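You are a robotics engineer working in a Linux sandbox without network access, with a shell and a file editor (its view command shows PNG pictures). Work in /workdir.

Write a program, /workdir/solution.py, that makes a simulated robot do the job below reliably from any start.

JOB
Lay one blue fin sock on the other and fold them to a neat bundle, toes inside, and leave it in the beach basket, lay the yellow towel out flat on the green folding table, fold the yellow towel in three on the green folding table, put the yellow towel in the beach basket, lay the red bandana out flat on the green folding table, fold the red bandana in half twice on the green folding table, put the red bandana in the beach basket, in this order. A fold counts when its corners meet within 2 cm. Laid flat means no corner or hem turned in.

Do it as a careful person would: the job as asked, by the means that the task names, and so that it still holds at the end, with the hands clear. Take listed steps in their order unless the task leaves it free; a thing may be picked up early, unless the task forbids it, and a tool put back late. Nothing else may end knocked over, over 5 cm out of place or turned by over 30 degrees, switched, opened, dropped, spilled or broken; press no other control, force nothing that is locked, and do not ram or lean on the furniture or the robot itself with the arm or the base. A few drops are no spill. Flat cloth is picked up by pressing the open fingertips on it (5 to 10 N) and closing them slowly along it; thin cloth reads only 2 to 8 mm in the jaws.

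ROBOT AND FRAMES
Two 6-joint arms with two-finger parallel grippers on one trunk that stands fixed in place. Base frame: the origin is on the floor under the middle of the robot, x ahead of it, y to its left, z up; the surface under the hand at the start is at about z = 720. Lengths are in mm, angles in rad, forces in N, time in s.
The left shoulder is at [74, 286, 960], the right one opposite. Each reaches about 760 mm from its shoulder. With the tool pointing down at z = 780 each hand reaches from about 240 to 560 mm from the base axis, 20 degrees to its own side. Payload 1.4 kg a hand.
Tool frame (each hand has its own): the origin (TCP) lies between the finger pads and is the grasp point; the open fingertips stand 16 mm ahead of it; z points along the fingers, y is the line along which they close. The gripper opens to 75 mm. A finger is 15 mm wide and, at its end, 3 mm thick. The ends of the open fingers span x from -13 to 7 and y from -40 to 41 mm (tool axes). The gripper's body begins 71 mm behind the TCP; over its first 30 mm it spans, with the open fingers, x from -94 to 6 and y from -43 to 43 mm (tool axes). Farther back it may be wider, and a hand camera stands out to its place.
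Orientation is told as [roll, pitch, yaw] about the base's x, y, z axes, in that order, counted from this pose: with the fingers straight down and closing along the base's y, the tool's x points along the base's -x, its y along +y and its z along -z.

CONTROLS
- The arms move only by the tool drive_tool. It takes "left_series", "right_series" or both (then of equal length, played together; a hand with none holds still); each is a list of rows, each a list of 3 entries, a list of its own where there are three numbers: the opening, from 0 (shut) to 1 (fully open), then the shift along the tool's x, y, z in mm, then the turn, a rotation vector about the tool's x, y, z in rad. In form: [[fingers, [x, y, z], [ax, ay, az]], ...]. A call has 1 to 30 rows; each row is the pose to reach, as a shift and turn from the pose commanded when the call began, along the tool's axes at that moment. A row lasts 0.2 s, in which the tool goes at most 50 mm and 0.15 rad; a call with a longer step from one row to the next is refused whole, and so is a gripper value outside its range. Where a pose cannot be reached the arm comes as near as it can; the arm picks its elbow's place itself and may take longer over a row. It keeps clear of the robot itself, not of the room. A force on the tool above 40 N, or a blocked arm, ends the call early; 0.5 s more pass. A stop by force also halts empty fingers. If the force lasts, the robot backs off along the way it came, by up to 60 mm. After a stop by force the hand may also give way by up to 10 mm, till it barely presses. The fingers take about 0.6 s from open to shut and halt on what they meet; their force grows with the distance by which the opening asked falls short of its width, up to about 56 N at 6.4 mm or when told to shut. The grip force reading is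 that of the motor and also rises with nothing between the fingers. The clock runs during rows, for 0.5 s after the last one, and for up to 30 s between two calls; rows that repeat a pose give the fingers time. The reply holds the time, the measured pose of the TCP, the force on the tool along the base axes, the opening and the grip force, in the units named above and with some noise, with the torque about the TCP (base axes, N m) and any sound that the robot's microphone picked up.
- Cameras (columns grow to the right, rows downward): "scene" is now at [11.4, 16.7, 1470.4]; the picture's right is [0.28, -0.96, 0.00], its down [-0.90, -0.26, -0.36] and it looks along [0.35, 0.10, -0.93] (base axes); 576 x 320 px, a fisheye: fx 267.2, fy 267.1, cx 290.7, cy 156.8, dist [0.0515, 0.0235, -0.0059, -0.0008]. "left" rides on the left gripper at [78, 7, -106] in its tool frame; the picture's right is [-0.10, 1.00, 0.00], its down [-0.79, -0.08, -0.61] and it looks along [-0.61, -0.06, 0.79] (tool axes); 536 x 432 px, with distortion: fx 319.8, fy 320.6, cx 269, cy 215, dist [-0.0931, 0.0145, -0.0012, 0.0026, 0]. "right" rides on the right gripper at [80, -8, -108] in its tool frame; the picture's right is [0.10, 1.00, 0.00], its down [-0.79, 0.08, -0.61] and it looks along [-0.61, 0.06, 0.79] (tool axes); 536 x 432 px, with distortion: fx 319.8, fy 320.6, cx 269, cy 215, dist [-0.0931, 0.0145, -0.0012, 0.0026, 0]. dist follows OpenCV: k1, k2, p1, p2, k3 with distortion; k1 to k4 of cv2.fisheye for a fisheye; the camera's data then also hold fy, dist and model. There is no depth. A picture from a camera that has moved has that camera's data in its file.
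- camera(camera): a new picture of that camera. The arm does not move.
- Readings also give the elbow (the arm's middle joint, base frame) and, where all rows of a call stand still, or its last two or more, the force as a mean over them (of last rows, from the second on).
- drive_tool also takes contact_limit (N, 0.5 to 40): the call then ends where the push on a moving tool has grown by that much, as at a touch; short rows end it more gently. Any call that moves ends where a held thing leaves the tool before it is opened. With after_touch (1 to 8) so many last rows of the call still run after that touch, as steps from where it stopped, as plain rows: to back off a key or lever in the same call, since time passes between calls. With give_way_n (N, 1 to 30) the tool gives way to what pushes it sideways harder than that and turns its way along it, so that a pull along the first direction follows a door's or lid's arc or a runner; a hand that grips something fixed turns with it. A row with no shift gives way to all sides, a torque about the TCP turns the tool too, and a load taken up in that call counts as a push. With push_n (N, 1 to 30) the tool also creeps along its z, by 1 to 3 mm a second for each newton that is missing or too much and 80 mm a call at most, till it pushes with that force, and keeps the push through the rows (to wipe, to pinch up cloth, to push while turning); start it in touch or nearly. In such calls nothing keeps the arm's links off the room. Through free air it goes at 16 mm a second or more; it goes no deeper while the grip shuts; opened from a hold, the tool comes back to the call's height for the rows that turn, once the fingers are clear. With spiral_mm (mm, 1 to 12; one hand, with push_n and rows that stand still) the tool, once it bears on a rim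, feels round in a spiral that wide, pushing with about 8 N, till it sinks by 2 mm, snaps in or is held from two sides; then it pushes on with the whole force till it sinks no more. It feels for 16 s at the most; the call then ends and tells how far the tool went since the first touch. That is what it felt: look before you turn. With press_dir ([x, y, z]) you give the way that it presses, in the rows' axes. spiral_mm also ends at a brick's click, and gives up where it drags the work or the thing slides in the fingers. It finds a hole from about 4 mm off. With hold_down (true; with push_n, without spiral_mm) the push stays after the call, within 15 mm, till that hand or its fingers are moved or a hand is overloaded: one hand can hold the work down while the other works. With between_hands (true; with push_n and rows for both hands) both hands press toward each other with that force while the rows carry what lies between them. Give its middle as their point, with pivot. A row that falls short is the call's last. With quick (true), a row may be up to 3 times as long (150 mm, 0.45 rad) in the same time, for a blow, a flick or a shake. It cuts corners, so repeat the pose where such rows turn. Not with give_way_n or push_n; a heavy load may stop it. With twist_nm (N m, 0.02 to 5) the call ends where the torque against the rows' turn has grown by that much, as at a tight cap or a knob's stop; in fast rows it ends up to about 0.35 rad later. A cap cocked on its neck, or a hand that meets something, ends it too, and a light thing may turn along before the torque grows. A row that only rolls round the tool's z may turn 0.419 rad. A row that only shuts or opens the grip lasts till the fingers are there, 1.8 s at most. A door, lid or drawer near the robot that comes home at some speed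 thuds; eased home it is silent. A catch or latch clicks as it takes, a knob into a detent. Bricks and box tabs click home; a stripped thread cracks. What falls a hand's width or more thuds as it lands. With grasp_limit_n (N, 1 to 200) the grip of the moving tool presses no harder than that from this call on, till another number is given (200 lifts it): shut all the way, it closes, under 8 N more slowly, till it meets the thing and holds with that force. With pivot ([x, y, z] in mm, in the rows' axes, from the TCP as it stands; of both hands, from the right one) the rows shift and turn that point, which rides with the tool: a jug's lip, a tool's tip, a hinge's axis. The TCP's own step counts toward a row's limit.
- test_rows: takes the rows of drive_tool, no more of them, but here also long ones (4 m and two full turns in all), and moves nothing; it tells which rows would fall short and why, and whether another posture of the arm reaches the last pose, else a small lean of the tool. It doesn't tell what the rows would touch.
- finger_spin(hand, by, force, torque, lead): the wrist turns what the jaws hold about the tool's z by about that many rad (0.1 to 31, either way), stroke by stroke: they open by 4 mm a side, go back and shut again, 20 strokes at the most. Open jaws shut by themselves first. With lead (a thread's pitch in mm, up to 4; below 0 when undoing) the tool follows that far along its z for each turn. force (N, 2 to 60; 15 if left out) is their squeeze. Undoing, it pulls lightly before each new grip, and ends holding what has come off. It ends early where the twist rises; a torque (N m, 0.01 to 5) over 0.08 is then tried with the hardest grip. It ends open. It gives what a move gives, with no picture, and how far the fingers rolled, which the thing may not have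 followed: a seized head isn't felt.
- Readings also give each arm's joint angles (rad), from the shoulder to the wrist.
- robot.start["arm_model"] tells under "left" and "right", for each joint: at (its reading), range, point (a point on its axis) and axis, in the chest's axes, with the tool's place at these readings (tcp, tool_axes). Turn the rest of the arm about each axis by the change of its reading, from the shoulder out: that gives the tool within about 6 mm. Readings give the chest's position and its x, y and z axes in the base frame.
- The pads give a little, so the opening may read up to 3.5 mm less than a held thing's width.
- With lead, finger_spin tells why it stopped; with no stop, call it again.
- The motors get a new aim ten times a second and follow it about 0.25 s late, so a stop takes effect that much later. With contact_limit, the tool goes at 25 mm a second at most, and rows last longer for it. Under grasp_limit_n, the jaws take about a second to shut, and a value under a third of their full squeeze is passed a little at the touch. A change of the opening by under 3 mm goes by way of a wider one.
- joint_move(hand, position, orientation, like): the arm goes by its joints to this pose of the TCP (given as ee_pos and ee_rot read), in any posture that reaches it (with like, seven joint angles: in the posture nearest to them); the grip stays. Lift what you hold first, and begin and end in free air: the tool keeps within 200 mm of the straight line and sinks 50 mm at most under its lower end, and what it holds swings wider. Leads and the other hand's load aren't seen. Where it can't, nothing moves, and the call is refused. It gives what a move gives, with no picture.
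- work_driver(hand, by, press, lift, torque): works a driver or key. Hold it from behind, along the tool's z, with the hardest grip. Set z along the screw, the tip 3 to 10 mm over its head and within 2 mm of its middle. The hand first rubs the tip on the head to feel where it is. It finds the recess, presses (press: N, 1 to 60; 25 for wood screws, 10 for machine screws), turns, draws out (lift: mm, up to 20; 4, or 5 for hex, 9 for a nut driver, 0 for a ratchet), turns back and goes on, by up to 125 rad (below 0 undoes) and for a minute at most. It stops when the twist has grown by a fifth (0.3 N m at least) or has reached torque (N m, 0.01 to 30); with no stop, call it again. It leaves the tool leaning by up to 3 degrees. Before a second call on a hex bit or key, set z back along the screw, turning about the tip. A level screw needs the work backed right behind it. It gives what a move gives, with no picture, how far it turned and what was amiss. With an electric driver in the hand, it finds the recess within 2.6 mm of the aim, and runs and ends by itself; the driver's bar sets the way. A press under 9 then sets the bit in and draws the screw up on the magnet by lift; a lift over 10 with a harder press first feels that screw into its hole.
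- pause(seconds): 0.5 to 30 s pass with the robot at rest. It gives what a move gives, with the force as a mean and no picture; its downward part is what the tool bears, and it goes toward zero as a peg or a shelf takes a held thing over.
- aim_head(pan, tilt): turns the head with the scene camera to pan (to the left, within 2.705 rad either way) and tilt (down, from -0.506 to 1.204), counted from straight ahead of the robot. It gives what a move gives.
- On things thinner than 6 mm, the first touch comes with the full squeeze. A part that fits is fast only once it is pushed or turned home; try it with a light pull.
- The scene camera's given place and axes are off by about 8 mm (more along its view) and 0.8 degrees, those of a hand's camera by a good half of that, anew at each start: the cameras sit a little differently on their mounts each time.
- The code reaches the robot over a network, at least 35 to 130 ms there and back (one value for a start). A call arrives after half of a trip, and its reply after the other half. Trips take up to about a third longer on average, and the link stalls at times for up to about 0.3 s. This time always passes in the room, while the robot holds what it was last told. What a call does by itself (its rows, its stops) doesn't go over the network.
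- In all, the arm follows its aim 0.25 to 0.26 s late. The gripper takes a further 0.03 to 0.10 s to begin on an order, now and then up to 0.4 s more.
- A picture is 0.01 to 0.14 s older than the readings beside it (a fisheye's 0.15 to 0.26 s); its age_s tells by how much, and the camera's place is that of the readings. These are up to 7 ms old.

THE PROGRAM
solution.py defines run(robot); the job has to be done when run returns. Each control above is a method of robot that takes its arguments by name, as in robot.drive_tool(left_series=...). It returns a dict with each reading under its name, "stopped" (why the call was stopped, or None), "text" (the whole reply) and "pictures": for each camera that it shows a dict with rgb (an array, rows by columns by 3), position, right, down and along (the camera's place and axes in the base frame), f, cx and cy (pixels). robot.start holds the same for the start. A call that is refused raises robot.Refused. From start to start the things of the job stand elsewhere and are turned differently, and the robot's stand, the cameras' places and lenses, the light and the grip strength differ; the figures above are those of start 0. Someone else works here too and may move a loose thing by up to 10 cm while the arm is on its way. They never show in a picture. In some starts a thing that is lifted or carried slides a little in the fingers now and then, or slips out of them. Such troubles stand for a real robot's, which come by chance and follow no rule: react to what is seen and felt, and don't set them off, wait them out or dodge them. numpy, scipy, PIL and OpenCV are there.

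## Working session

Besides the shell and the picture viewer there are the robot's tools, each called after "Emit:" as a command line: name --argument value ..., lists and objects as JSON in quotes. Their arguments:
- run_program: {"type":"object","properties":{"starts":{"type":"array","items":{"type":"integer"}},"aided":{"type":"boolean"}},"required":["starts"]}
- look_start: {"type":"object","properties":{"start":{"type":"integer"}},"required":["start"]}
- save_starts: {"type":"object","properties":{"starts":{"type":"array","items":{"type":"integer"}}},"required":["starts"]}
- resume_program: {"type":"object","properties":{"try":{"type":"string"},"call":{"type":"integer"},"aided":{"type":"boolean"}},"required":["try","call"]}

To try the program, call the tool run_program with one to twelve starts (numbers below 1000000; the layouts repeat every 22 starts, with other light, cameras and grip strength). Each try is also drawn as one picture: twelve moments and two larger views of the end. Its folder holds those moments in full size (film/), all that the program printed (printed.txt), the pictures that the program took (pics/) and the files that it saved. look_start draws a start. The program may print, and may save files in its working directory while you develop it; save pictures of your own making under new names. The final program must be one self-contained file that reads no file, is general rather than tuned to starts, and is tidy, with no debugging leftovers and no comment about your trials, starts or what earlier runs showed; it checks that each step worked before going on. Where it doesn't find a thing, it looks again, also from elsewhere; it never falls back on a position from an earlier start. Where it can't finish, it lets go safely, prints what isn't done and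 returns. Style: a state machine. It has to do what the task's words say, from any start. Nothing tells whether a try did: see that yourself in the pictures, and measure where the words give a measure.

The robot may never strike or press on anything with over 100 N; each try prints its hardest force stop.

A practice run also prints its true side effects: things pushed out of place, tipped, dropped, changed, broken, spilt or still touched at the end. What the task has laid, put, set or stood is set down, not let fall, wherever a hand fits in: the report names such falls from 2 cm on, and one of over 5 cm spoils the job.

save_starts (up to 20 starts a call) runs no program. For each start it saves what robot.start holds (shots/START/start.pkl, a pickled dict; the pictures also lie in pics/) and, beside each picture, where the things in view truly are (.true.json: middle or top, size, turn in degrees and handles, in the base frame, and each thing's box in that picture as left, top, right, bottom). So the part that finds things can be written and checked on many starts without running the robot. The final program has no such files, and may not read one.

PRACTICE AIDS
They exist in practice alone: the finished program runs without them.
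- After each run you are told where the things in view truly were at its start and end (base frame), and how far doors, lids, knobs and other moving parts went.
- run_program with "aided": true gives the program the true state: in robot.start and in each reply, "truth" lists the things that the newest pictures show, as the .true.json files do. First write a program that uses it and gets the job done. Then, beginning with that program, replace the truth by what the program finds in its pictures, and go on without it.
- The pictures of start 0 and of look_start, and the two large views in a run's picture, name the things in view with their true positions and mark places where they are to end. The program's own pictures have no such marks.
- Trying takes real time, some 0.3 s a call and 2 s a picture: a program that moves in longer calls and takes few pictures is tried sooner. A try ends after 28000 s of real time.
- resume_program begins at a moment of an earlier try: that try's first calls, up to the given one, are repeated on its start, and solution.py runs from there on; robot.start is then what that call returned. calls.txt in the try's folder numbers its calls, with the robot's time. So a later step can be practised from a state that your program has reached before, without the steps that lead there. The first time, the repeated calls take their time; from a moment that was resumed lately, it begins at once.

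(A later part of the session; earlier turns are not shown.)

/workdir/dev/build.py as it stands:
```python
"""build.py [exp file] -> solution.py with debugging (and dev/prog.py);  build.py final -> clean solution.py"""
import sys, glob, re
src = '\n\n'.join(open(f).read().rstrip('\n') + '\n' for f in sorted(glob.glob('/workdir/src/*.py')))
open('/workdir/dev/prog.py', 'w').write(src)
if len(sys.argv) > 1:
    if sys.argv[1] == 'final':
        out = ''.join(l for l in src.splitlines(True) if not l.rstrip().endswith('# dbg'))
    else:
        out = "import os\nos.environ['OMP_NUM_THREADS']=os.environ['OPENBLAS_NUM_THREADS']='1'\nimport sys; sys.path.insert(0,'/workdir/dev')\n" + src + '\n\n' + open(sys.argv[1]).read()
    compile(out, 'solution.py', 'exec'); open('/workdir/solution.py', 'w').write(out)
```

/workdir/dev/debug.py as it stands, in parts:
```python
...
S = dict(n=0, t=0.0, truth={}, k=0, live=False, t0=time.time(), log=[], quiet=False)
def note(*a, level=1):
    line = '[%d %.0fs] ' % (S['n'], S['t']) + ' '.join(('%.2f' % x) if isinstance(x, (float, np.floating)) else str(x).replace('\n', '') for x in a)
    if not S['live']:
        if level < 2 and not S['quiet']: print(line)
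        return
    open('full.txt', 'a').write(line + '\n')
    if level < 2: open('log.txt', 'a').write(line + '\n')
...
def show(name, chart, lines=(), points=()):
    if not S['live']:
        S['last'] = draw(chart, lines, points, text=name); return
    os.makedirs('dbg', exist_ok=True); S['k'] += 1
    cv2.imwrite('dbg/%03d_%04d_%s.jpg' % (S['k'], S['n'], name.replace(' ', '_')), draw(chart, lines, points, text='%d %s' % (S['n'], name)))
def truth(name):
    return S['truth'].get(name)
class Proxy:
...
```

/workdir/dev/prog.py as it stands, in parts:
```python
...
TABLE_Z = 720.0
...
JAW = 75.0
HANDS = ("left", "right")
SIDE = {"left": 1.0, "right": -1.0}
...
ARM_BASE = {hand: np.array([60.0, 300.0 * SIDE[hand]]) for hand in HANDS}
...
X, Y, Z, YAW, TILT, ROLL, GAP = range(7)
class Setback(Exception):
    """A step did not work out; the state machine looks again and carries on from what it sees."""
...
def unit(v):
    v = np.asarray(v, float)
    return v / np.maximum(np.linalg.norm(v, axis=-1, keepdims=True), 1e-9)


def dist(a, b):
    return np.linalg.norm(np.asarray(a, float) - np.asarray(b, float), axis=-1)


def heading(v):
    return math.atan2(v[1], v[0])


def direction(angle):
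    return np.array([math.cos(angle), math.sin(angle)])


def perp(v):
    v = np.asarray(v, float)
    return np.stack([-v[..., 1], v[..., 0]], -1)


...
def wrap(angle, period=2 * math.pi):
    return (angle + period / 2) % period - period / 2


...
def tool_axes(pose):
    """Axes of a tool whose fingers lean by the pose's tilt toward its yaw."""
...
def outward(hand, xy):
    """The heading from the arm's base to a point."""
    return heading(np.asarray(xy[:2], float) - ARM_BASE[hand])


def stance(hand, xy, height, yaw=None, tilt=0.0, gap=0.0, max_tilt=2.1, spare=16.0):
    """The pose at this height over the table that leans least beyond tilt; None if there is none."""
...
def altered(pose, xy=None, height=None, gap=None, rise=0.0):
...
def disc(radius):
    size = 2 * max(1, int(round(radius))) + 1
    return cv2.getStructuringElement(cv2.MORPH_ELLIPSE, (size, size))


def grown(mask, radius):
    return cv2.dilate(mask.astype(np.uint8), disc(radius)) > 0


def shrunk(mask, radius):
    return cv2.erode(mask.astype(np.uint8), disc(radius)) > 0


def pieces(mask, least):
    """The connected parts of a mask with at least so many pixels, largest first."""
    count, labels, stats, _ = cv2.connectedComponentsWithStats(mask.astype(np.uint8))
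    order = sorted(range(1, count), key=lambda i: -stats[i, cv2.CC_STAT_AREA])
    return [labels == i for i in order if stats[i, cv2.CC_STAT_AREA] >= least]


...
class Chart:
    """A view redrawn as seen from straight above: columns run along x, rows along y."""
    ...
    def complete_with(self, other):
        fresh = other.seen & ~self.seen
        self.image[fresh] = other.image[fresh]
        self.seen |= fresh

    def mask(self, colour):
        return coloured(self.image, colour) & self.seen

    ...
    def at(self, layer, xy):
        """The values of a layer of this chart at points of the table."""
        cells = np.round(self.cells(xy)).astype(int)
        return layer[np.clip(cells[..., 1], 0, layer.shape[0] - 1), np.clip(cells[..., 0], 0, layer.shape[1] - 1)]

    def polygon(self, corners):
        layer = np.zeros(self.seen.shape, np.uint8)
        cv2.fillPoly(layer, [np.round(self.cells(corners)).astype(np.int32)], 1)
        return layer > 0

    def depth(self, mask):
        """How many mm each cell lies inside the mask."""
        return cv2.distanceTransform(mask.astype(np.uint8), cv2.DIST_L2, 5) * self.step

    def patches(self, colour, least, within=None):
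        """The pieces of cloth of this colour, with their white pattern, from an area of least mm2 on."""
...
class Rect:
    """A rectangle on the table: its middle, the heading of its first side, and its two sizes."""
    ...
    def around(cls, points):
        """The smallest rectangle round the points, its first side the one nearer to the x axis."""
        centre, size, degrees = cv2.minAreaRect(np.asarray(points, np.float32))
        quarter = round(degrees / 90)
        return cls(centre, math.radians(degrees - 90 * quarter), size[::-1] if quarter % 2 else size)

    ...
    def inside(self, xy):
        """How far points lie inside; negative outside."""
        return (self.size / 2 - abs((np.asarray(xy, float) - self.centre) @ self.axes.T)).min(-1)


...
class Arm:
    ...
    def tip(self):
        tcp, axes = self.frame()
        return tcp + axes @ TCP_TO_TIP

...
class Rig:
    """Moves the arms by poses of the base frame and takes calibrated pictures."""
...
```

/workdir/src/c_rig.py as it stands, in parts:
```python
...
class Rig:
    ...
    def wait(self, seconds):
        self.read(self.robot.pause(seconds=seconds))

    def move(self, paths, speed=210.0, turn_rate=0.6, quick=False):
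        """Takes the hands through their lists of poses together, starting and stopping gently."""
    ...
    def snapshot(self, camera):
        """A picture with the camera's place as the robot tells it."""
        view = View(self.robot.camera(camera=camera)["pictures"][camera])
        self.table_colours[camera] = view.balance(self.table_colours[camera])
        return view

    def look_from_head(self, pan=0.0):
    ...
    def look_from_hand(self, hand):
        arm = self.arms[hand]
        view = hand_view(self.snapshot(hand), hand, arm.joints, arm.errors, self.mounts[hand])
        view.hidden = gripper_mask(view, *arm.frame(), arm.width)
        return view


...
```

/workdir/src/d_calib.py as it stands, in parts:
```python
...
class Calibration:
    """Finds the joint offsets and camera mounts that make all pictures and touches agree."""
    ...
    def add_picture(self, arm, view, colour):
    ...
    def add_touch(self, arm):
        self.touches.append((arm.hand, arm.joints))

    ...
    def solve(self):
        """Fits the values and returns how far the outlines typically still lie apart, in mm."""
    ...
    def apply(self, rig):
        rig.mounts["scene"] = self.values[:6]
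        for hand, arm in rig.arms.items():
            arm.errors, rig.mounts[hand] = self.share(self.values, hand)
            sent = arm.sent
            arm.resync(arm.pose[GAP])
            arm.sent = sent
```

View /workdir/tmp/a.png

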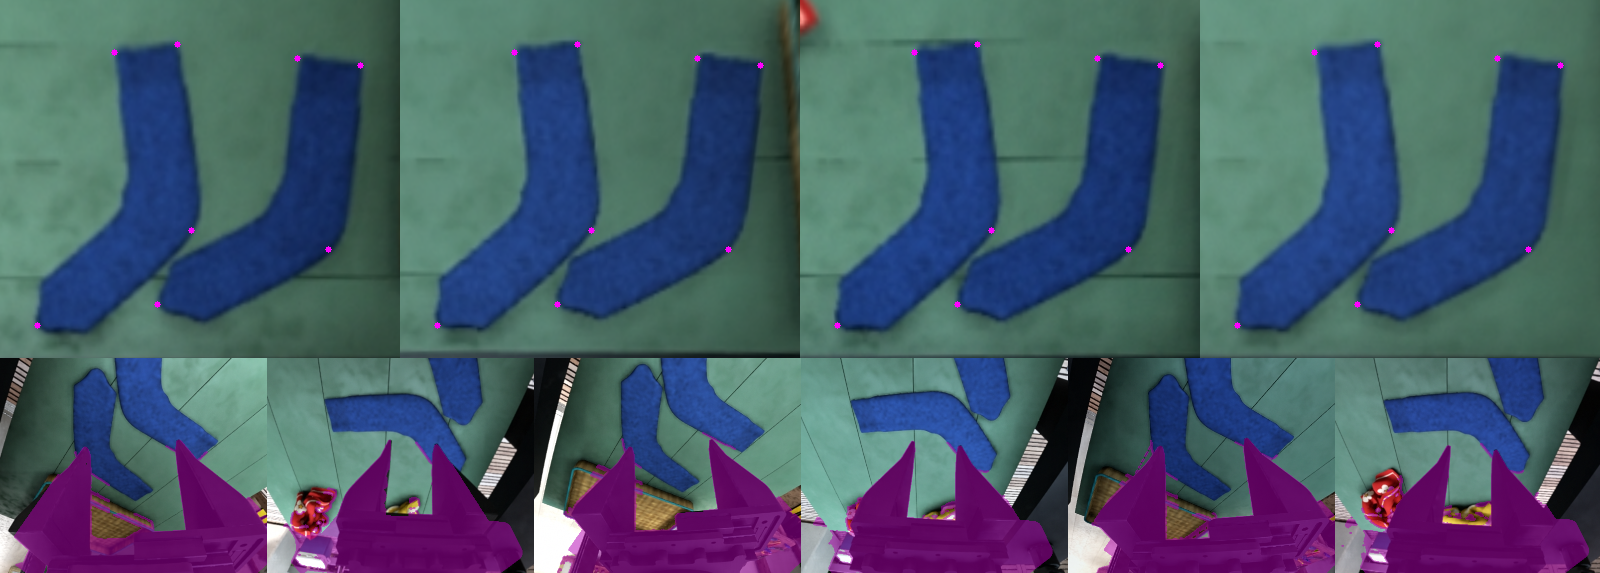

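```bash
cd /workdir; cat > src/e_bench.py <<'EOF'
# ---------------------------------------------------------------- the table and what the hands do on it

TRAVEL_HEIGHT = 150.0
PINCH_TILT = 0.62
PINCH_FORCE = 7.0


def find_table(chart):
    """The table's top, from the green part of a chart and whatever lies on it."""
    green = pieces(grown(shrunk(grown(chart.mask("green"), 1), 5), 4), 150000 / chart.step**2)
    green = [part for part in green if (part & (dist(chart.grid, (450, 0)) < 250)).any()]
    if not green:
        raise Setback("the green table is not in view")
    x, y = chart.grid[green[0]].T
    low, high = np.array([np.percentile(x, 0.1), np.percentile(y, 0.1)]), np.percentile([x, y], 99.9, axis=1)
    return Rect((low + high) / 2, 0.0, high - low)


def find_basket(chart, table):
    """The basket's rim, on a chart drawn at the rim's height."""
    r, g, b = cv2.GaussianBlur(chart.image, (0, 0), 1).transpose(2, 0, 1)
    teal = (b - r) / (r + g + b + 0.3) * chart.seen
    rim = cv2.GaussianBlur(np.clip(cv2.morphologyEx(teal, cv2.MORPH_TOPHAT, disc(12 / chart.step)), 0, 0.15),
                           (0, 0), 4 / chart.step) * shrunk(chart.seen, 4)
    weave = chart.mask("tan") & (table.inside(chart.grid) > -30) & (b > 0.27 * r) & (r > 1.13 * g)
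    weave = shrunk(grown(weave, 3), 3)
    parts = pieces(grown(shrunk(weave, 20 / chart.step), 20 / chart.step), 55000 / chart.step**2)
    if not parts:
        raise Setback("the basket is not in view")
    return fitted_rim(chart, rim, Rect.around(chart.grid[parts[0]]))


def fitted_rim(chart, rim, guess):
    """Moves each side of a guessed rectangle onto the strongest line beside it."""
    best = (-1.0, None)
    shifts = np.arange(-20, 36, 2.0)
    for angle in guess.angle + np.radians(np.arange(-4, 4.1, 0.5)):
        axes = Rect(guess.centre, angle, guess.size).axes
        total, sides = 0.0, np.zeros((2, 2))
        for i, j in itertools.product(range(2), range(2)):
            offsets = (2 * j - 1) * (guess.size[i] / 2 + shifts)
            along = np.linspace(-0.4, 0.4, 60)[:, None] * guess.size[1 - i] * axes[1 - i]
            strength = chart.at(rim, guess.centre + offsets[:, None, None] * axes[i] + along).mean(1)
            total, sides[i, j] = total + strength.max(), offsets[strength.argmax()]
        if total > best[0]:
            best = total, Rect(guess.centre + sides.mean(1) @ axes, angle, sides[:, 1] - sides[:, 0])
    return best[1]


class Bench:
    """The table, the basket, and the basic handgrips."""

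    RIM_HEIGHT = 40.0

    def __init__(self, rig):
        self.rig = rig
        self.table = None
        self.basket = None

    # -- getting about

    def arc(self, hand, start, goal, count=8):
        """Poses from start to goal, swinging round the arm's base."""
        ends = []
        for pose in (start, goal):
            bearing = outward(hand, pose)
            ends.append([dist(pose[:2], ARM_BASE[hand]), bearing, pose[Z], wrap(pose[YAW] - bearing), *pose[TILT:]])
        return [np.array([*(ARM_BASE[hand] + radius * direction(bearing)), z, bearing + twist, *rest])
                for radius, bearing, z, twist, *rest in np.linspace(*ends, count + 1)[1:]]

    def travel(self, goals, clearance=TRAVEL_HEIGHT):
        """Takes empty hands to these poses, over everything that lies on the table."""
        paths = {}
        for hand, goal in goals.items():
            start = self.rig.pose(hand)
            if abs(goal - start).max() > 1e-3:
                floor = TABLE_Z + clearance
                high, over = (altered(pose, rise=max(0.0, floor - pose[Z])) for pose in (start, goal))
                paths[hand] = [high] + self.arc(hand, high, over) + [goal]
        if paths:
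            self.rig.move(paths, speed=420.0, turn_rate=1.3, quick=True)

    def park(self, hands=HANDS, wide=False):
        """Swings the arms out of the head camera's view of the table."""
        bearing = 1.45 if wide else 0.55
        self.travel({hand: stance(hand, ARM_BASE[hand] + 270 * direction(bearing * SIDE[hand]), 215, gap=50)
                     for hand in hands})

    # -- looking

    def overview(self, pan=0.0, height=3.0):
        low, _, high, _ = self.table.corners(margin=30)
        return Chart(self.rig.look_from_head(pan), low, high, 2.0, height)

    def survey(self):
        """Finds the table and the basket."""
        self.park(wide=True)
        views = [self.rig.look_from_head(pan) for pan in (0.6, -0.6, 0.0)][::-1]
        level, at_rim = ([Chart(view, (120, -1150), (1050, 1150), 3.0, height) for view in views]
                         for height in (0.0, self.RIM_HEIGHT))
        for charts in (level, at_rim):
            for other in charts[1:]:
                charts[0].complete_with(other)
        self.table = find_table(level[0])
        self.basket = find_basket(at_rim[0], self.table)
        note("table", self.table.centre, self.table.size, "basket", self.basket.centre, self.basket.size, self.basket.angle)  # dbg
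        show("survey", at_rim[0], [self.basket.corners()])  # dbg

    def on_table(self, chart):
        """The cells of a chart that show the table's top rather than the basket or the floor."""
        rim = self.basket.corners(margin=6)
        lean = 1 + self.RIM_HEIGHT / 700
        shadow = cv2.convexHull(np.vstack([rim, rim * lean]).astype(np.float32))[:, 0]
        return (self.table.inside(chart.grid) > -8) & ~chart.polygon(shadow) & chart.seen

    def close_look(self, hand, xy, radius=150.0, height=3.0):
        return Chart(self.rig.look_from_hand(hand), xy - radius, xy + radius, 1.0, height)

    def viewpoint(self, hand, target, height=200.0, twist=0.0):
        """A pose from which the hand's camera sees the target clear of the fingers."""
        yaw = outward(hand, target) + twist
        for tilt in np.arange(-0.25, 1.0, 0.05):
            camera = tool_axes([0, 0, 0, 0.0, tilt, 0.0, 0]) @ [75.0, 0.0, -123.0]
            back = (height + camera[2]) * math.tan(tilt + 0.36) + camera[0]
            pose = stance(hand, target - back * direction(yaw), height, yaw, tilt, JAW, max_tilt=tilt)
            if pose is not None:
                return pose
        return None

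    def calibrate(self):
        """Matches the hands to the head camera, by the socks' outlines and light touches on the table."""
        rig = self.rig
        self.park(wide=True)
        rig.mounts["scene"] = np.zeros(6)
        scene = rig.look_from_head()
        chart = Chart(scene, *self.table.corners()[[0, 2]], 2.0, Calibration.LEVEL - TABLE_Z)
        socks = chart.patches("blue", 8000, self.on_table(chart))
        if not socks:
            raise Setback("the socks are not in view")
        calibration = Calibration(scene, socks)
        middle = np.mean([sock.centre for sock in socks], axis=0)
        bare = chart.grid[chart.depth(grown(chart.mask("green"), 2) & self.on_table(chart)) > 60][::7]
        for hand in HANDS:
            arm = rig.arms[hand]
            shots = [(middle, 260, 0.0), (middle, 230, -0.8), (middle, 230, 0.8), (middle - [70, 0], 130, 0.0),
                     (middle + [90, 0], 150, 0.4 * SIDE[hand]), (middle, 190, -0.3 * SIDE[hand]), (middle, 330, 0.0)]
            poses = [self.viewpoint(hand, *shot) for shot in shots]
            for pose in [pose for pose in poses if pose is not None][:5]:
                self.travel({hand: pose}, clearance=130)
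                rig.wait(0.5)
                calibration.add_picture(arm, rig.snapshot(hand), "blue")
            for wish, tilt in (((280, 130 * SIDE[hand]), 0.0), ((570, 130 * SIDE[hand]), 0.45)):
                spots = (stance(hand, xy, 25, tilt=tilt, max_tilt=PINCH_TILT, gap=10)
                         for xy in bare[np.argsort(dist(bare, wish))][:300])
                pose = next((pose for pose in spots if pose is not None), None)
                if pose is not None:
                    self.travel({hand: pose})
                    if self.touch(hand, pose):
                        calibration.add_touch(arm)
            self.park([hand])
        if calibration.solve() > 3.0:
            raise Setback("the cameras do not agree on where the socks lie")
        calibration.apply(rig)

    def touch(self, hand, pose):
        """Lowers the fingertips until the table holds them up."""
        for height in (-5, -12, -19, -26):
            self.rig.move({hand: altered(pose, height=height)}, speed=60)
            level = self.rig.arms[hand].tip()[2]
            if level - (TABLE_Z + height) > 9:
                return True
        return False

    # -- gripping

    def settle(self, goals, speed=120.0, tolerance=2.5):
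        """Moves to these poses and takes out the sideways error that the joints' friction leaves."""
        self.rig.move(goals, speed)
        errors = {hand: goal[:2] - self.rig.arms[hand].tip()[:2] for hand, goal in goals.items()}
        return {hand: altered(goal, goal[:2] + np.clip(errors[hand], -8, 8) * (dist(errors[hand], 0) > tolerance))
                for hand, goal in goals.items()}

    def pinch(self, poses, thickness, force=PINCH_FORCE):
        """Presses the open fingertips on the cloth under these poses and closes them slowly along it."""
        rig = self.rig
        poses = self.settle({hand: altered(pose, height=thickness + 14) for hand, pose in poses.items()})
        free = {hand: rig.arms[hand].force[2] for hand in poses}
        poses = {hand: altered(pose, height=thickness - 8) for hand, pose in poses.items()}
        for _ in range(3):
            rig.move(poses, speed=50)
            lack = {hand: force - (rig.arms[hand].force[2] - np.clip(free[hand], -1.5, 1.5)) for hand in poses}
            if max(lack.values()) < 1.5:
                break
            poses = {hand: altered(pose, rise=-np.clip(1.6 * lack[hand], -2, 6)) for hand, pose in poses.items()}
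        note("pinch", {h: (rig.arms[h].tip().round(), rig.arms[h].force, round(rig.pose(h)[Z] - TABLE_Z)) for h in poses})  # dbg
        shut = {hand: altered(rig.pose(hand), gap=0) for hand in poses}
        rig.move(shut, speed=35)
        rig.wait(0.5)
        note("  width", {h: rig.arms[h].width for h in poses})  # dbg

    def release(self, hands, gap=30.0, away=None):
        """Opens the hands and lifts them off, after drawing them back by away."""
        paths = {}
        for hand in hands:
            opened = altered(self.rig.pose(hand), gap=min(JAW, self.rig.arms[hand].width + gap))
            back = altered(opened, opened[:2] + (0 if away is None else away[hand]), rise=25)
            paths[hand] = [opened, back, altered(back, rise=50)]
        self.rig.move({hand: path[0] for hand, path in paths.items()}, speed=70)
        self.rig.move({hand: path[1:] for hand, path in paths.items()}, speed=120)
EOF
cat > src/f_socks.py <<'EOF'
# ---------------------------------------------------------------- socks

class Sock:
    """A flat sock, or a stacked pair: two straight limbs that meet at the heel."""

    def __init__(self, patch):
        self.patch = patch
        cells = patch.chart.grid[patch.mask]
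        axis = np.linalg.eigh(np.cov(cells.T))[1][:, 1]
        run = (cells - patch.centre) @ axis
        limbs = []
        for share in (run / run.max(), run / run.min()):
            way = axis * np.sign(share @ run)
            limb = cells[share > 0.1]
            for _ in range(3):
                back = (limb @ way).max() - limb @ way
                inner, outer = limb[(back > 90) & (back < 135)].mean(0), limb[(back > 15) & (back < 60)].mean(0)
                way = unit(outer - inner)
            back = (limb @ way).max() - limb @ way
            limbs.append(((back < 22).sum(), outer + way * ((limb - outer) @ way).max(), way))
        (_, self.toe, self.foot), (_, self.cuff, self.leg) = sorted(limbs, key=lambda limb: limb[0])
        self.ankle = cells[abs(run) < 12].mean(0)
        self.length = dist(self.toe, self.ankle) + dist(self.cuff, self.ankle)
EOF
cat > dev/exp1.py <<'EOF'
import debug, traceback
def corners(name): return np.array(debug.truth(name)[0]['own_corners'])
def snap(b,name,pan=0.0):
    c=b.overview(pan); show(name,c,[],[np.array(t['own_corners']) for k in('yellow','red','blue') for t in debug.truth(k) or []]); return c
def yaw_for(hand,xy,close):
    return outward(hand,xy)+wrap(heading(close)+math.pi/2-outward(hand,xy),math.pi)
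def grab(b,spec,th,gap=36):
    P={h:stance(h,xy,0,yaw_for(h,xy,c),gap=gap,max_tilt=PINCH_TILT) for h,(xy,c) in spec.items()}
    P={h:(p if p is not None else stance(h,spec[h][0],0,gap=gap,max_tilt=0.7)) for h,p in P.items()}
    b.travel({h:altered(p,height=70) for h,p in P.items()})
    for h in P: b.rig.snapshot(h)
    b.pinch(P,th)
    for h in P: b.rig.snapshot(h)
    b.rig.move({h:altered(p,height=50,gap=0) for h,p in P.items()},speed=100)
    for h in P: b.rig.snapshot(h)
    note('lifted',{h:b.rig.arms[h].width for h in P})
def toss(b,xy):
    h='right'; p=stance(h,xy,0,gap=60); b.travel({h:altered(p,height=40)}); b.pinch({h:p},8)
    q=stance(h,b.basket.centre,250); b.rig.move({h:[altered(p,height=250,gap=0),q,altered(q,height=60)]}); b.release([h])
def cloth_exp(b,name,th):
    rig=b.rig
    for t in debug.truth('blue'): toss(b,np.array(t['centre'][:2])-[0,15])
    b.park(); snap(b,'start')
    C=corners(name); cen=np.array(debug.truth(name)[0]['centre'][:2]); i=3 if name=='yellow' else 1
    inn=unit(cen-C[i,:2]); grab(b,{'left':(C[i,:2]+20*inn,perp(inn))},th,44)
    top=stance('left',(430,20),680)
    rig.move({'left':[stance('left',(430,20),300),top]}); rig.wait(1.5); snap(b,'hang'); C=corners(name); note('hang',top,C,dist(C,C[i]))
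    L=top[Z]-C[:,2].min()
    rig.move({'left':[stance('left',(430,-60),L+10),stance('left',(400,300),L-260)]},speed=150); snap(b,'tail'); C=corners(name); note('tail',C)
    j=(i+2)%4; inn=unit(np.array([400,300])-C[j,:2])
    grab(b,{'right':(C[j,:2]+20*inn,perp(inn))},th,44)
    for d in (L-120,L-60,L-40,L-20,L,L+20):
        rig.move({h:stance(h,(500,SIDE[h]*d/2),380,yaw=-0.3*SIDE[h]) for h in HANDS})
        note('stretch',d,[(a.tip(),a.force,a.width) for a in rig.arms.values()])
        if abs(rig.arms['left'].force[1])>5 and abs(rig.arms['right'].force[1])>5: break
    d-=20
    snap(b,'stretched'); C=corners(name); note(C,dist(C,C[i]))
    rig.move({h:[stance(h,(x,SIDE[h]*d/2),z,yaw=-0.3*SIDE[h]) for x,z in((620,340),(450,130),(260,20),(250,8))] for h in HANDS},speed=150)
    b.release(HANDS); b.park(); snap(b,'laid'); C=corners(name); note(C,dist(C,C[i]))
    for h in HANDS:
        b.travel({h:b.viewpoint(h,np.array([380,100*SIDE[h]]),260)}); rig.snapshot(h); b.park([h])
def sock_exp(b,mode):
    rig=b.rig; c=snap(b,'start'); S=sorted([Sock(p) for p in c.patches('blue',8000,b.on_table(c))],key=lambda s:s.ankle[1])
    show('socks',c,[[s.toe,s.ankle,s.cuff] for s in S])
    s,t=S; f=(lambda w:w) if mode else perp
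    G=lambda s:{'left':s.toe-30*s.foot,'right':s.cuff-25*s.leg}
    grab(b,{'left':(G(s)['left'],f(s.foot)),'right':(G(s)['right'],f(s.leg))},8,40)
    n=perp(unit(t.cuff-t.toe)); n=n*np.sign(n@(t.ankle-t.toe)); da=wrap(heading(t.cuff-t.toe)-heading(s.cuff-s.toe))
    P={h:rig.pose(h) for h in HANDS}; Q={h:P[h]+da*np.eye(7)[YAW] for h in HANDS}
    rig.move({h:[altered(P[h],P[h][:2]+n*20,140),altered(Q[h],G(t)[h]+70*n,140),altered(Q[h],G(t)[h]+15*n,70),altered(Q[h],G(t)[h],12)] for h in HANDS},speed=120)
    b.release(HANDS); b.park(); c=snap(b,'stacked'); note([np.array(x['own_corners']) for x in debug.truth('blue')])
    b.travel({'left':b.viewpoint('left',t.ankle,200)}); rig.snapshot('left')
    for h,end,way,to,th in(('left',t.toe,t.foot,t.ankle+45*t.leg,22),('left',t.cuff,t.leg,t.ankle+45*t.foot,45)):
        g=end-(14 if mode else 25)*way; grab(b,{h:(g,f(way))},14,60 if mode else 75); p=rig.pose(h); r=dist(g,to)/2
        rig.move({h:[altered(p,g+(to-g)*(1-math.cos(a))/2,th+0.7*r*math.sin(a)) for a in np.linspace(0.6,math.pi,8)]},speed=120)
        b.release([h]); b.travel({h:b.viewpoint(h,t.ankle,150)}); rig.snapshot(h); b.park(); snap(b,'fold'); note([np.array(x['own_corners']) for x in debug.truth('blue')])
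def run(robot):
    robot=debug.Proxy(robot); st=int(os.getcwd().split('start')[-1].split('_')[0])
    try:
        b=Bench(Rig(robot)); b.survey(); b.calibrate(); b.survey()
        if st in(10,11): cloth_exp(b,'yellow',5)
        elif st in(14,4): cloth_exp(b,'red',2)
        else: sock_exp(b,st==12)
    except Exception: note(traceback.format_exc().replace('\n',' | '))
    note('real',debug.time.time()-debug.S['t0'])
EOF
cat > dev/sheet.py <<'EOF'
"""sheet.py width cols files... -> tmp/a.png"""
import sys,cv2,numpy as np,os
w=int(sys.argv[1]); n=int(sys.argv[2]); ims=[]
for f in sys.argv[3:]:
    im=cv2.imread(f); k=w/im.shape[1]; ims.append((cv2.resize(im,(w,int(im.shape[0]*k)),interpolation=cv2.INTER_AREA if k<1 else cv2.INTER_CUBIC),f))
H=int(np.median([i.shape[0] for i,f in ims])); out=[]
for im,f in ims:
    if im.shape[0]>H: im=cv2.resize(im,(int(w*H/im.shape[0]),H),interpolation=cv2.INTER_AREA)
    o=np.zeros((H,w,3),'u1'); o[:im.shape[0],:im.shape[1]]=im
    t=f.split('start')[-1].split('/')[0]+' '+os.path.basename(f)[:-4]
    cv2.putText(o,t,(3,H-5),0,0.42,(0,0,0),3,cv2.LINE_AA); cv2.putText(o,t,(3,H-5),0,0.42,(255,255,255),1,cv2.LINE_AA); out.append(o)
while len(out)%n: out.append(out[0]*0)
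cv2.imwrite('/workdir/tmp/a.png',np.vstack([np.hstack(out[i:i+n]) for i in range(0,len(out),n)]))
EOF
python3 dev/build.py dev/exp1.py
```

```text
(no output)
```

Emit:
run_program --starts '[11,14,6,12]' --aided true

```text
start 11: the program ran to its end; ended at 145 s after 107 calls; force stops 0; side effects: none; picture: runs/006_start11/film.png
truly, at the start (base frame, mm): beach basket top [400.0, -450.0, 724.0], turned -90.0 degrees; blue fin sock middle [380.0, 26.0, 723.0], its own corners (two of the hem, then the upper outer ends) [[229.0, 134.0, 726.0], [343.0, -50.0, 722.0], [566.0, -33.0, 723.0], [556.0, 42.0, 726.0]], the middle of its top edge [359.0, 47.0, 722.0], 100% lying open; blue fin sock middle [375.0, -151.0, 723.0], its own corners (two of the hem, then the upper outer ends) [[254.0, -9.0, 726.0], [320.0, -215.0, 722.0], [541.0, -253.0, 723.0], [549.0, -178.0, 726.0]], the middle of its top edge [359.0, -125.0, 722.0], 100% lying open; yellow towel middle [371.0, 385.0, 742.0], its own corners [[331.0, 431.0, 723.0], [430.0, 495.0, 723.0], [468.0, 427.0, 732.0], [237.0, 355.0, 723.0]], 26% lying open; green folding table top [500.0, -40.0, 720.0], turned -90.0 degrees; red bandana middle [637.0, 309.0, 747.0], its own corners [[650.0, 316.0, 721.0], [589.0, 158.0, 728.0], [738.0, 309.0, 721.0], [660.0, 460.0, 725.0]], 17% lying open
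truly, at the end (base frame, mm): blue fin sock middle [423.0, -397.0, 739.0], its own corners (two of the hem, then the upper outer ends) [[436.0, -373.0, 726.0], [347.0, -417.0, 729.0], [450.0, -408.0, 725.0], [446.0, -430.0, 726.0]], the middle of its top edge [419.0, -392.0, 758.0], 31% lying open; blue fin sock middle [419.0, -407.0, 762.0], its own corners (two of the hem, then the upper outer ends) [[445.0, -406.0, 757.0], [356.0, -447.0, 745.0], [472.0, -412.0, 751.0], [480.0, -430.0, 727.0]], the middle of its top edge [410.0, -407.0, 780.0], 46% lying open; yellow towel middle [371.0, 385.0, 742.0], its own corners [[331.0, 431.0, 723.0], [430.0, 495.0, 723.0], [468.0, 427.0, 732.0], [237.0, 355.0, 723.0]], 26% lying open; green folding table top [500.0, -40.0, 720.0], turned -90.0 degrees; red bandana middle [637.0, 309.0, 747.0], its own corners [[650.0, 316.0, 721.0], [589.0, 158.0, 728.0], [738.0, 309.0, 721.0], [660.0, 460.0, 725.0]], 17% lying open; beach basket middle [400.0, -450.0, 740.0], turned -90.0 degrees

start 14: the program ran to its end; ended at 203 s after 136 calls; force stops 0; side effects: none; picture: runs/006_start14/film.png
truly, at the start (base frame, mm): beach basket top [390.0, -473.0, 724.0], turned 90.0 degrees; blue fin sock middle [380.0, 26.0, 723.0], its own corners (two of the hem, then the upper outer ends) [[229.0, 134.0, 726.0], [343.0, -49.0, 722.0], [566.0, -33.0, 723.0], [556.0, 42.0, 726.0]], the middle of its top edge [359.0, 47.0, 722.0], 100% lying open; blue fin sock middle [375.0, -150.0, 723.0], its own corners (two of the hem, then the upper outer ends) [[254.0, -9.0, 726.0], [320.0, -215.0, 722.0], [541.0, -253.0, 723.0], [549.0, -178.0, 726.0]], the middle of its top edge [359.0, -125.0, 722.0],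 100% lying open; yellow towel middle [283.0, 346.0, 742.0], its own corners [[235.0, 385.0, 723.0], [328.0, 464.0, 724.0], [380.0, 411.0, 734.0], [218.0, 207.0, 727.0]], 26% lying open; green folding table top [500.0, -40.0, 720.0], turned -90.0 degrees; red bandana middle [571.0, 309.0, 749.0], its own corners [[593.0, 307.0, 721.0], [491.0, 185.0, 722.0], [617.0, 322.0, 721.0], [634.0, 451.0, 721.0]], 15% lying open
truly, at the end (base frame, mm): beach basket top [390.0, -473.0, 724.0], turned 90.0 degrees; blue fin sock middle [409.0, -475.0, 739.0], its own corners (two of the hem, then the upper outer ends) [[430.0, -459.0, 725.0], [330.0, -471.0, 735.0], [432.0, -495.0, 726.0], [426.0, -515.0, 726.0]], the middle of its top edge [412.0, -470.0, 750.0], 32% lying open; blue fin sock middle [412.0, -458.0, 764.0], its own corners (two of the hem, then the upper outer ends) [[437.0, -471.0, 742.0], [346.0, -466.0, 759.0], [428.0, -507.0, 748.0], [454.0, -514.0, 754.0]], the middle of its top edge [411.0, -443.0, 778.0], 35% lying open; yellow towel middle [283.0, 346.0, 742.0], its own corners [[235.0, 385.0, 723.0], [328.0, 464.0, 724.0], [380.0, 411.0, 734.0], [218.0, 207.0, 727.0]], 26% lying open; green folding table top [500.0, -40.0, 720.0], turned -90.0 degrees; red bandana middle [378.0, -35.0, 731.0], its own corners [[271.0, -143.0, 721.0], [357.0, 177.0, 725.0], [357.0, -93.0, 721.0], [562.0, -109.0, 726.0]], 36% lying open; beach basket middle [390.0, -473.0, 740.0], turned 90.0 degrees

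start 6: the program ran to its end; ended at 172 s after 128 calls; force stops 0; side effects: none; picture: runs/006_start6/film.png
truly, at the start (base frame, mm): beach basket top [477.0, -447.0, 724.0], turned -92.0 degrees; blue fin sock middle [380.0, 26.0, 723.0], its own corners (two of the hem, then the upper outer ends) [[229.0, 134.0, 726.0], [343.0, -50.0, 722.0], [566.0, -33.0, 723.0], [556.0, 42.0, 726.0]], the middle of its top edge [359.0, 47.0, 722.0], 100% lying open; blue fin sock middle [375.0, -151.0, 723.0], its own corners (two of the hem, then the upper outer ends) [[254.0, -9.0, 726.0], [320.0, -215.0, 722.0], [541.0, -253.0, 723.0], [549.0, -178.0, 726.0]], the middle of its top edge [359.0, -125.0, 722.0], 100% lying open; yellow towel middle [391.0, 384.0, 742.0], its own corners [[342.0, 403.0, 723.0], [410.0, 524.0, 723.0], [455.0, 465.0, 731.0], [322.0, 236.0, 734.0]], 25% lying open; green folding table top [500.0, -40.0, 720.0], turned -90.0 degrees; red bandana middle [680.0, 348.0, 756.0], its own corners [[709.0, 350.0, 721.0], [583.0, 249.0, 729.0], [731.0, 330.0, 728.0], [754.0, 475.0, 721.0]], 13% lying open
truly, at the end (base frame, mm): beach basket top [477.0, -447.0, 724.0], turned -92.0 degrees; blue fin sock middle [375.0, 0.0, 741.0], its own corners (two of the hem, then the upper outer ends) [[360.0, 22.0, 741.0], [355.0, -48.0, 721.0], [298.0, -11.0, 749.0], [296.0, 23.0, 738.0]], the middle of its top edge [383.0, 21.0, 750.0], 34% lying open; blue fin sock middle [363.0, -4.0, 740.0], its own corners (two of the hem, then the upper outer ends) [[347.0, -7.0, 738.0], [380.0, -13.0, 725.0], [281.0, -33.0, 735.0], [263.0, -2.0, 729.0]], the middle of its top edge [361.0, -9.0, 754.0], 44% lying open; yellow towel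 middle [391.0, 384.0, 742.0], its own corners [[342.0, 403.0, 723.0], [410.0, 524.0, 723.0], [455.0, 465.0, 731.0], [322.0, 236.0, 734.0]], 25% lying open; green folding table top [500.0, -40.0, 720.0], turned -90.0 degrees; red bandana middle [680.0, 348.0, 756.0], its own corners [[709.0, 350.0, 721.0], [583.0, 249.0, 729.0], [731.0, 330.0, 728.0], [754.0, 475.0, 721.0]], 13% lying open; beach basket middle [477.0, -447.0, 740.0], turned -92.0 degrees

start 12: the program ran to its end; ended at 155 s after 129 calls; force stops 0; side effects: none; picture: runs/006_start12/film.png
truly, at the start (base frame, mm): beach basket top [463.0, -470.0, 724.0], turned -88.0 degrees; blue fin sock middle [380.0, 26.0, 723.0], its own corners (two of the hem, then the upper outer ends) [[229.0, 134.0, 726.0], [343.0, -50.0, 722.0], [566.0, -33.0, 723.0], [556.0, 42.0, 726.0]], the middle of its top edge [359.0, 47.0, 722.0], 100% lying open; blue fin sock middle [375.0, -151.0, 723.0], its own corners (two of the hem, then the upper outer ends) [[254.0, -9.0, 726.0], [320.0, -215.0, 722.0], [541.0, -253.0, 723.0], [549.0, -178.0, 726.0]], the middle of its top edge [359.0, -125.0, 722.0], 100% lying open; yellow towel middle [382.0, 387.0, 742.0], its own corners [[326.0, 412.0, 723.0], [393.0, 515.0, 723.0], [462.0, 470.0, 731.0], [358.0, 228.0, 730.0]], 26% lying open; green folding table top [500.0, -40.0, 720.0], turned -90.0 degrees; red bandana middle [680.0, 348.0, 748.0], its own corners [[699.0, 359.0, 721.0], [570.0, 260.0, 721.0], [772.0, 355.0, 731.0], [747.0, 483.0, 721.0]], 16% lying open
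truly, at the end (base frame, mm): beach basket top [463.0, -470.0, 724.0], turned -88.0 degrees; blue fin sock middle [381.0, 26.0, 722.0], its own corners (two of the hem, then the upper outer ends) [[229.0, 134.0, 725.0], [344.0, -50.0, 722.0], [567.0, -31.0, 722.0], [556.0, 43.0, 725.0]], the middle of its top edge [359.0, 47.0, 721.0], 100% lying open; blue fin sock middle [385.0, 40.0, 728.0], its own corners (two of the hem, then the upper outer ends) [[247.0, 123.0, 726.0], [359.0, -19.0, 725.0], [559.0, -28.0, 726.0], [535.0, 31.0, 726.0]], the middle of its top edge [364.0, 67.0, 723.0], 85% lying open; yellow towel middle [382.0, 387.0, 742.0], its own corners [[326.0, 412.0, 723.0], [393.0, 515.0, 723.0], [462.0, 470.0, 731.0], [358.0, 228.0, 730.0]], 26% lying open; green folding table top [500.0, -40.0, 720.0], turned -90.0 degrees; red bandana middle [680.0, 348.0, 748.0], its own corners [[699.0, 359.0, 721.0], [570.0, 260.0, 721.0], [772.0, 355.0, 731.0], [747.0, 483.0, 721.0]], 16% lying open; beach basket middle [463.0, -470.0, 740.0], turned -88.0 degrees
```

```bash
cd /workdir; cat > dev/lg <<'EOF'
#!/bin/sh
sed -E 's/array\(//g; s/np\.float64\(//g; s/\.([], ])/\1/g; s/ +/ /g; s/\[ /[/g; s/[(),'"'"']//g' "$@" | cut -c1-${W:-260}
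EOF
chmod +x dev/lg; for s in 11 14 6 12; do echo == $s; dev/lg runs/006_start$s/log.txt | grep -v calib; done; python3 dev/sheet.py 560 3 runs/006_start14/dbg/00[24567]* runs/006_start6/dbg/00[567]* runs/006_start12/dbg/005*
```

```text
== 11
[10 11s] table [537 72.5] [678 1035] basket [408 -391.03] [402 186] -0.01
[66 76s] table [526.5 54.5] [645 1011] basket [410.5 -400 ] [367 184] 0.00
[71 84s] pinch {right: [381 13 725] [-1.9 -1.4 5.7] -12}
[73 94s] width {right: 4.2}
[81 108s] pinch {right: [376 -166 723] [-2.9 -1.3 8 ] -12}
[83 114s] width {right: 3.5}
[92 128s] TEXT ["left hand out of reach approached as far as the arm can: row 2 row 2: the arm would meet the robots body; short by 6.0 mm and 0.0 rad"]
[93 128s] TEXT ["left hand out of reach approached as far as the arm can: row 1 row 1: the arm would meet the robots body; short by 4.0 mm and 0.0 rad"]
[94 129s] TEXT ["left hand out of reach approached as far as the arm can: row 1 row 1: the arm would meet the robots body; short by 5.0 mm and 0.0 rad"]
[95 130s] TEXT ["left hand out of reach approached as far as the arm can: row 1 row 1: the arm would meet the robots body; short by 7.0 mm and 0.0 rad"]
[95 130s] pinch {left: [257 360 773] [1  0.1 0.3] -15}
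[97 134s] width {left: 0.1}
[100 135s] lifted {left: 0.1}
[101 138s] TEXT [left hand out of reach approached as far as the arm can: row 11 row 11: joint 4 at its end 1 is at the shoulder; short by 15.0 mm and 0.035 rad]
[104 142s] hang [430 20 1400 -0.65 1.68 0 0 ] [[331 431 723] [430 495 723] [468 427 732] [237 355 723]] [120.88 238.43 242.13 0 ]
[105 144s] TEXT [left hand out of reach approached as far as the arm can: row 7 row 7: joint 4 at its end 1 is at the shoulder; short by 19.0 mm and 0.07 rad]
[107 145s] tail [[331 431 723] [430 495 723] [468 427 732] [237 355 723]]
[107 145s] Traceback most recent call last: | File "solution.py" line 983 in run | if st in1011: cloth_expbyellow5 | ~~~~~~~~~^^^^^^^^^^^^^^ | File "solution.py" line 953 in cloth_exp | grabb{right:C[j:2]+20*innperpinn}th44 | ~~~~^^^^^^^^^^^^^^^^^^^^^^^^^^^^^^
[107 145s] real 256.60
== 14
[10 11s] table [520.5 -268 ] [639 1644] basket [401.12 -462.64] [362.77 284.07] 0.02
[65 74s] table [532.5 -281.5] [657 1683] basket [399.98 -475.04] [369.59 291.91] 0.01
[70 81s] pinch {right: [380 14 726] [-3.7 -3.7 7.4] -10}
[72 96s] width {right: 4.2}
[80 115s] pinch {right: [375 -165 723] [-0.8 0.6 7.2] -9}
[82 124s] width {right: 4.2}
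[94 142s] pinch {left: [503 200 721] [-0.7 0.3 7.1] -17}
[96 146s] width {left: 0.5}
[99 147s] lifted {left: 0.4}
[103 156s] hang [430 20 1400 -0.65 1.68 0 0 ] [[415 -28 1091] [402 70 1396] [377 31 1193] [449 69 1014]] [320.62 0 208.22 384.88]
[106 163s] tail [[444 -21 733] [423 291 788] [390 78 738] [491 -6 721]]
[111 170s] pinch {right: [487 15 727] [2.1 1.6 6.1] -11}
[113 174s] width {right: 2.3}
[116 176s] lifted {right: 2.3}
[117 180s] stretch 266.00 [[498.37 133.15 1099.92] [-1.3 0.3 -1.6] 0.4 [498.31 -131.1  1096.4 ] [-0.1 0.8 -0.1] 2.3]
[118 180s] stretch 326.00 [[498.85 158.81 1100.15] [-1.4 -0.9 -2.1] 0.4 [498.98 -160.39 1097.82] [-2.5 -0.7 -2 ] 2.3]
[119 181s] stretch 346.00 [[498.25 164.85 1095.7 ] [0.2 -1.5 -0.2] 0.4 [498.47 -162.55 1096.46] [1.8 2.6 -0.3] 2.3]
[120 182s] stretch 366.00 [[498.15 167.47 1096.08] [2.8 -4.1 1.6] 0.5 [499.16 -165.94 1098.51] [0.7 2.9 1.5] 2.3]
[121 182s] stretch 386.00 [[497.09 171.42 1095.85] [-2.2 -3.4 -2.8] 0.5 [498.55 -167.09 1100.8 ] [1  4.8 1.1] 2.4]
[122 183s] stretch 406.00 [[496.79 174.5  1099.16] [-1.4 -5.5 -3.1] 0.5 [499.24 -168.75 1107.03] [-2.3 4.8 -1 ] 2.3]
[124 184s] [[476 -140 1085] [537 176 1064] [500 -102 1054] [565 -113 827]] [322.52 0 280.63 374.8 ]
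[125 189s] TEXT ["left hand out of reach approached as far as the arm can: row 20 row 20: the arm would meet the robots body; short by 9.0 mm and 0.017 rad" "right hand out of reach approached as far as the arm can: row 20 row 20: the arm would meet the robots
[130 196s] [[271 -143 721] [357 177 725] [357 -93 721] [562 -109 726]] [331.38 0 270.03 351.88]
[136 203s] real 365.96
== 6
[10 11s] table [510 -29.5] [654 1197] basket [464.83 -439.72] [397.83 290.06] -0.02
[66 74s] table [516 -43] [690 1200] basket [474.93 -452.54] [397.63 292.86] -0.03
[75 85s] pinch {left: [265 -39 725] [2.9 -1.9 6.7] -8 right: [521 -213 722] [0  0.4 4.5] -12}
[77 90s] width {left: 2.5 right: 3.3}
[82 92s] lifted {left: 2.5 right: 3.3}
[88 118s] [[[229 135 724] [343 -50 722] [566 -33 722] [556 43 725]] [[227 133 736] [357 -14 725] [563 -19 728] [557 23 728]]]
[96 125s] pinch {left: [245 114 723] [-1.1 -0.7 6.3] -6}
[98 133s] width {left: 4.8}
[101 134s] lifted {left: 4.7}
[109 146s] [[[396 13 750] [330 -37 725] [551 -27 722] [540 48 725]] [[402 15 772] [375 -30 731] [545 -13 727] [542 28 728]]]
[115 152s] pinch {left: [537 0 724] [-2  1.1 2.3] -6}
[117 159s] width {left: 5.0}
[120 160s] lifted {left: 5.0}
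[128 172s] [[[360 22 741] [355 -48 721] [298 -11 749] [296 23 738]] [[347 -7 738] [380 -13 725] [281 -33 735] [263 -2 729]]]
[128 172s] real 384.64
== 12
[10 11s] table [616.5 -286 ] [861 1728] basket [462.25 -474.49] [409.18 295.73] 0.04
[67 78s] table [613.5 -293.5] [867 1713] basket [457.49 -477.64] [404.1 296.51] 0.03
[76 88s] pinch {left: [264 -39 724] [-0.1 -0.1 5.5] -9 right: [520 -216 722] [-2.3 -0.2 5.5] -12}
[78 97s] width {left: 3.4 right: 3.5}
[83 98s] lifted {left: 3.5 right: 3.5}
[89 110s] [[[229 134 725] [344 -50 722] [567 -31 722] [556 43 725]] [[247 123 726] [359 -19 725] [559 -28 726] [535 31 726]]]
[94 116s] TEXT ["left hand out of reach approached as far as the arm can: row 2 row 2: the arm would meet the robots body; short by 19.0 mm and 0.0 rad"]
[95 117s] TEXT ["left hand out of reach approached as far as the arm can: row 1 row 1: the arm would meet the robots body; short by 4.0 mm and 0.0 rad"]
[96 117s] TEXT ["left hand out of reach approached as far as the arm can: row 1 row 1: the arm would meet the robots body; short by 6.0 mm and 0.0 rad"]
[97 118s] TEXT ["left hand out of reach approached as far as the arm can: row 1 row 1: the arm would meet the robots body; short by 6.0 mm and 0.0 rad"]
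[97 118s] pinch {left: [236 122 781] [-0.2 0.1 0.3] -6}
[99 123s] width {left: 0.2}
[102 124s] lifted {left: 0.2}
[106 132s] TEXT [left hand out of reach approached as far as the arm can: row 1 row 1: joint 4 at its end 1 is at the shoulder; short by 7.0 mm and 0.0 rad]
[108 133s] TEXT [left hand out of reach approached as far as the arm can: row 3 row 3: joint 6 at its end 1 is at the shoulder; short by 29.0 mm and 0.07 rad]
[110 134s] [[[229 134 725] [344 -50 722] [567 -31 722] [556 43 725]] [[247 123 726] [359 -19 725] [559 -28 726] [535 31 726]]]
[111 136s] TEXT [left hand out of reach approached as far as the arm can: row 5 row 5: joint 4 at its end 1 is at the shoulder; short by 13.0 mm and 0.035 rad]
[116 141s] pinch {left: [515 63 864] [-0.2 -0.6 -0.7] -6}
[118 145s] width {left: 0.0}
[121 147s] lifted {left: 0.0}
[122 148s] TEXT [left hand out of reach approached as far as the arm can: row 2 row 2: joint 4 at its end 1 is at the shoulder; short by 13.0 mm and 0.0 rad]
[124 150s] TEXT ["left hand out of reach approached as far as the arm can: row 1 row 1: the arm cant take that pose from this posture; short by 7.0 mm and 0.0 rad"]
[125 152s] TEXT ["left hand out of reach approached as far as the arm can: row 1 row 1: the arm cant take that pose from this posture; short by 29.0 mm and 0.035 rad"]
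[127 154s] TEXT ["left hand out of reach approached as far as the arm can: row 6 row 6: the arm would meet the robots body; short by 10.0 mm and 0.035 rad"]
[129 155s] [[[229 134 725] [344 -50 722] [567 -31 722] [556 43 725]] [[247 123 726] [359 -19 725] [559 -28 726] [535 31 726]]]
[129 155s] real 218.48
```

View /workdir/tmp/a.png

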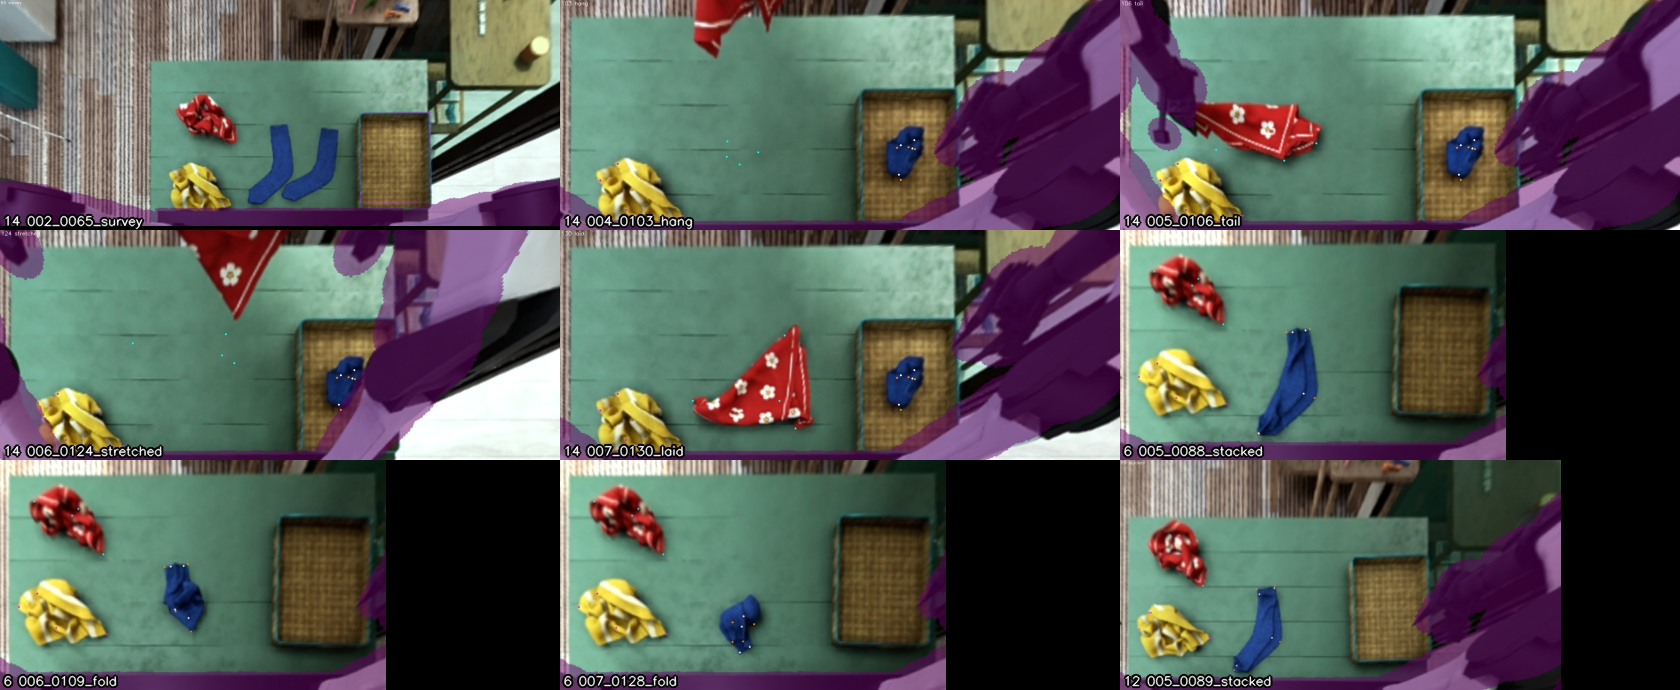

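```bash
cd /workdir; ls runs/006_start14/pics/*.png | tail -14 | xargs -n1 basename | tr '\n' ' '; python3 dev/sheet.py 400 4 $(ls runs/006_start14/pics/*.png | tail -12) $(ls runs/006_start6/pics/*.png | grep -v scene| tail -9 | sed -n '1p;4p;5p;9p')
```

```text
075_scene.png 105_scene.png 107_left.png 115_left.png 117_left.png 122_scene.png 125_scene.png 127_right.png 134_right.png 136_right.png 145_scene.png 152_scene.png 154_left.png 157_right.png 
```

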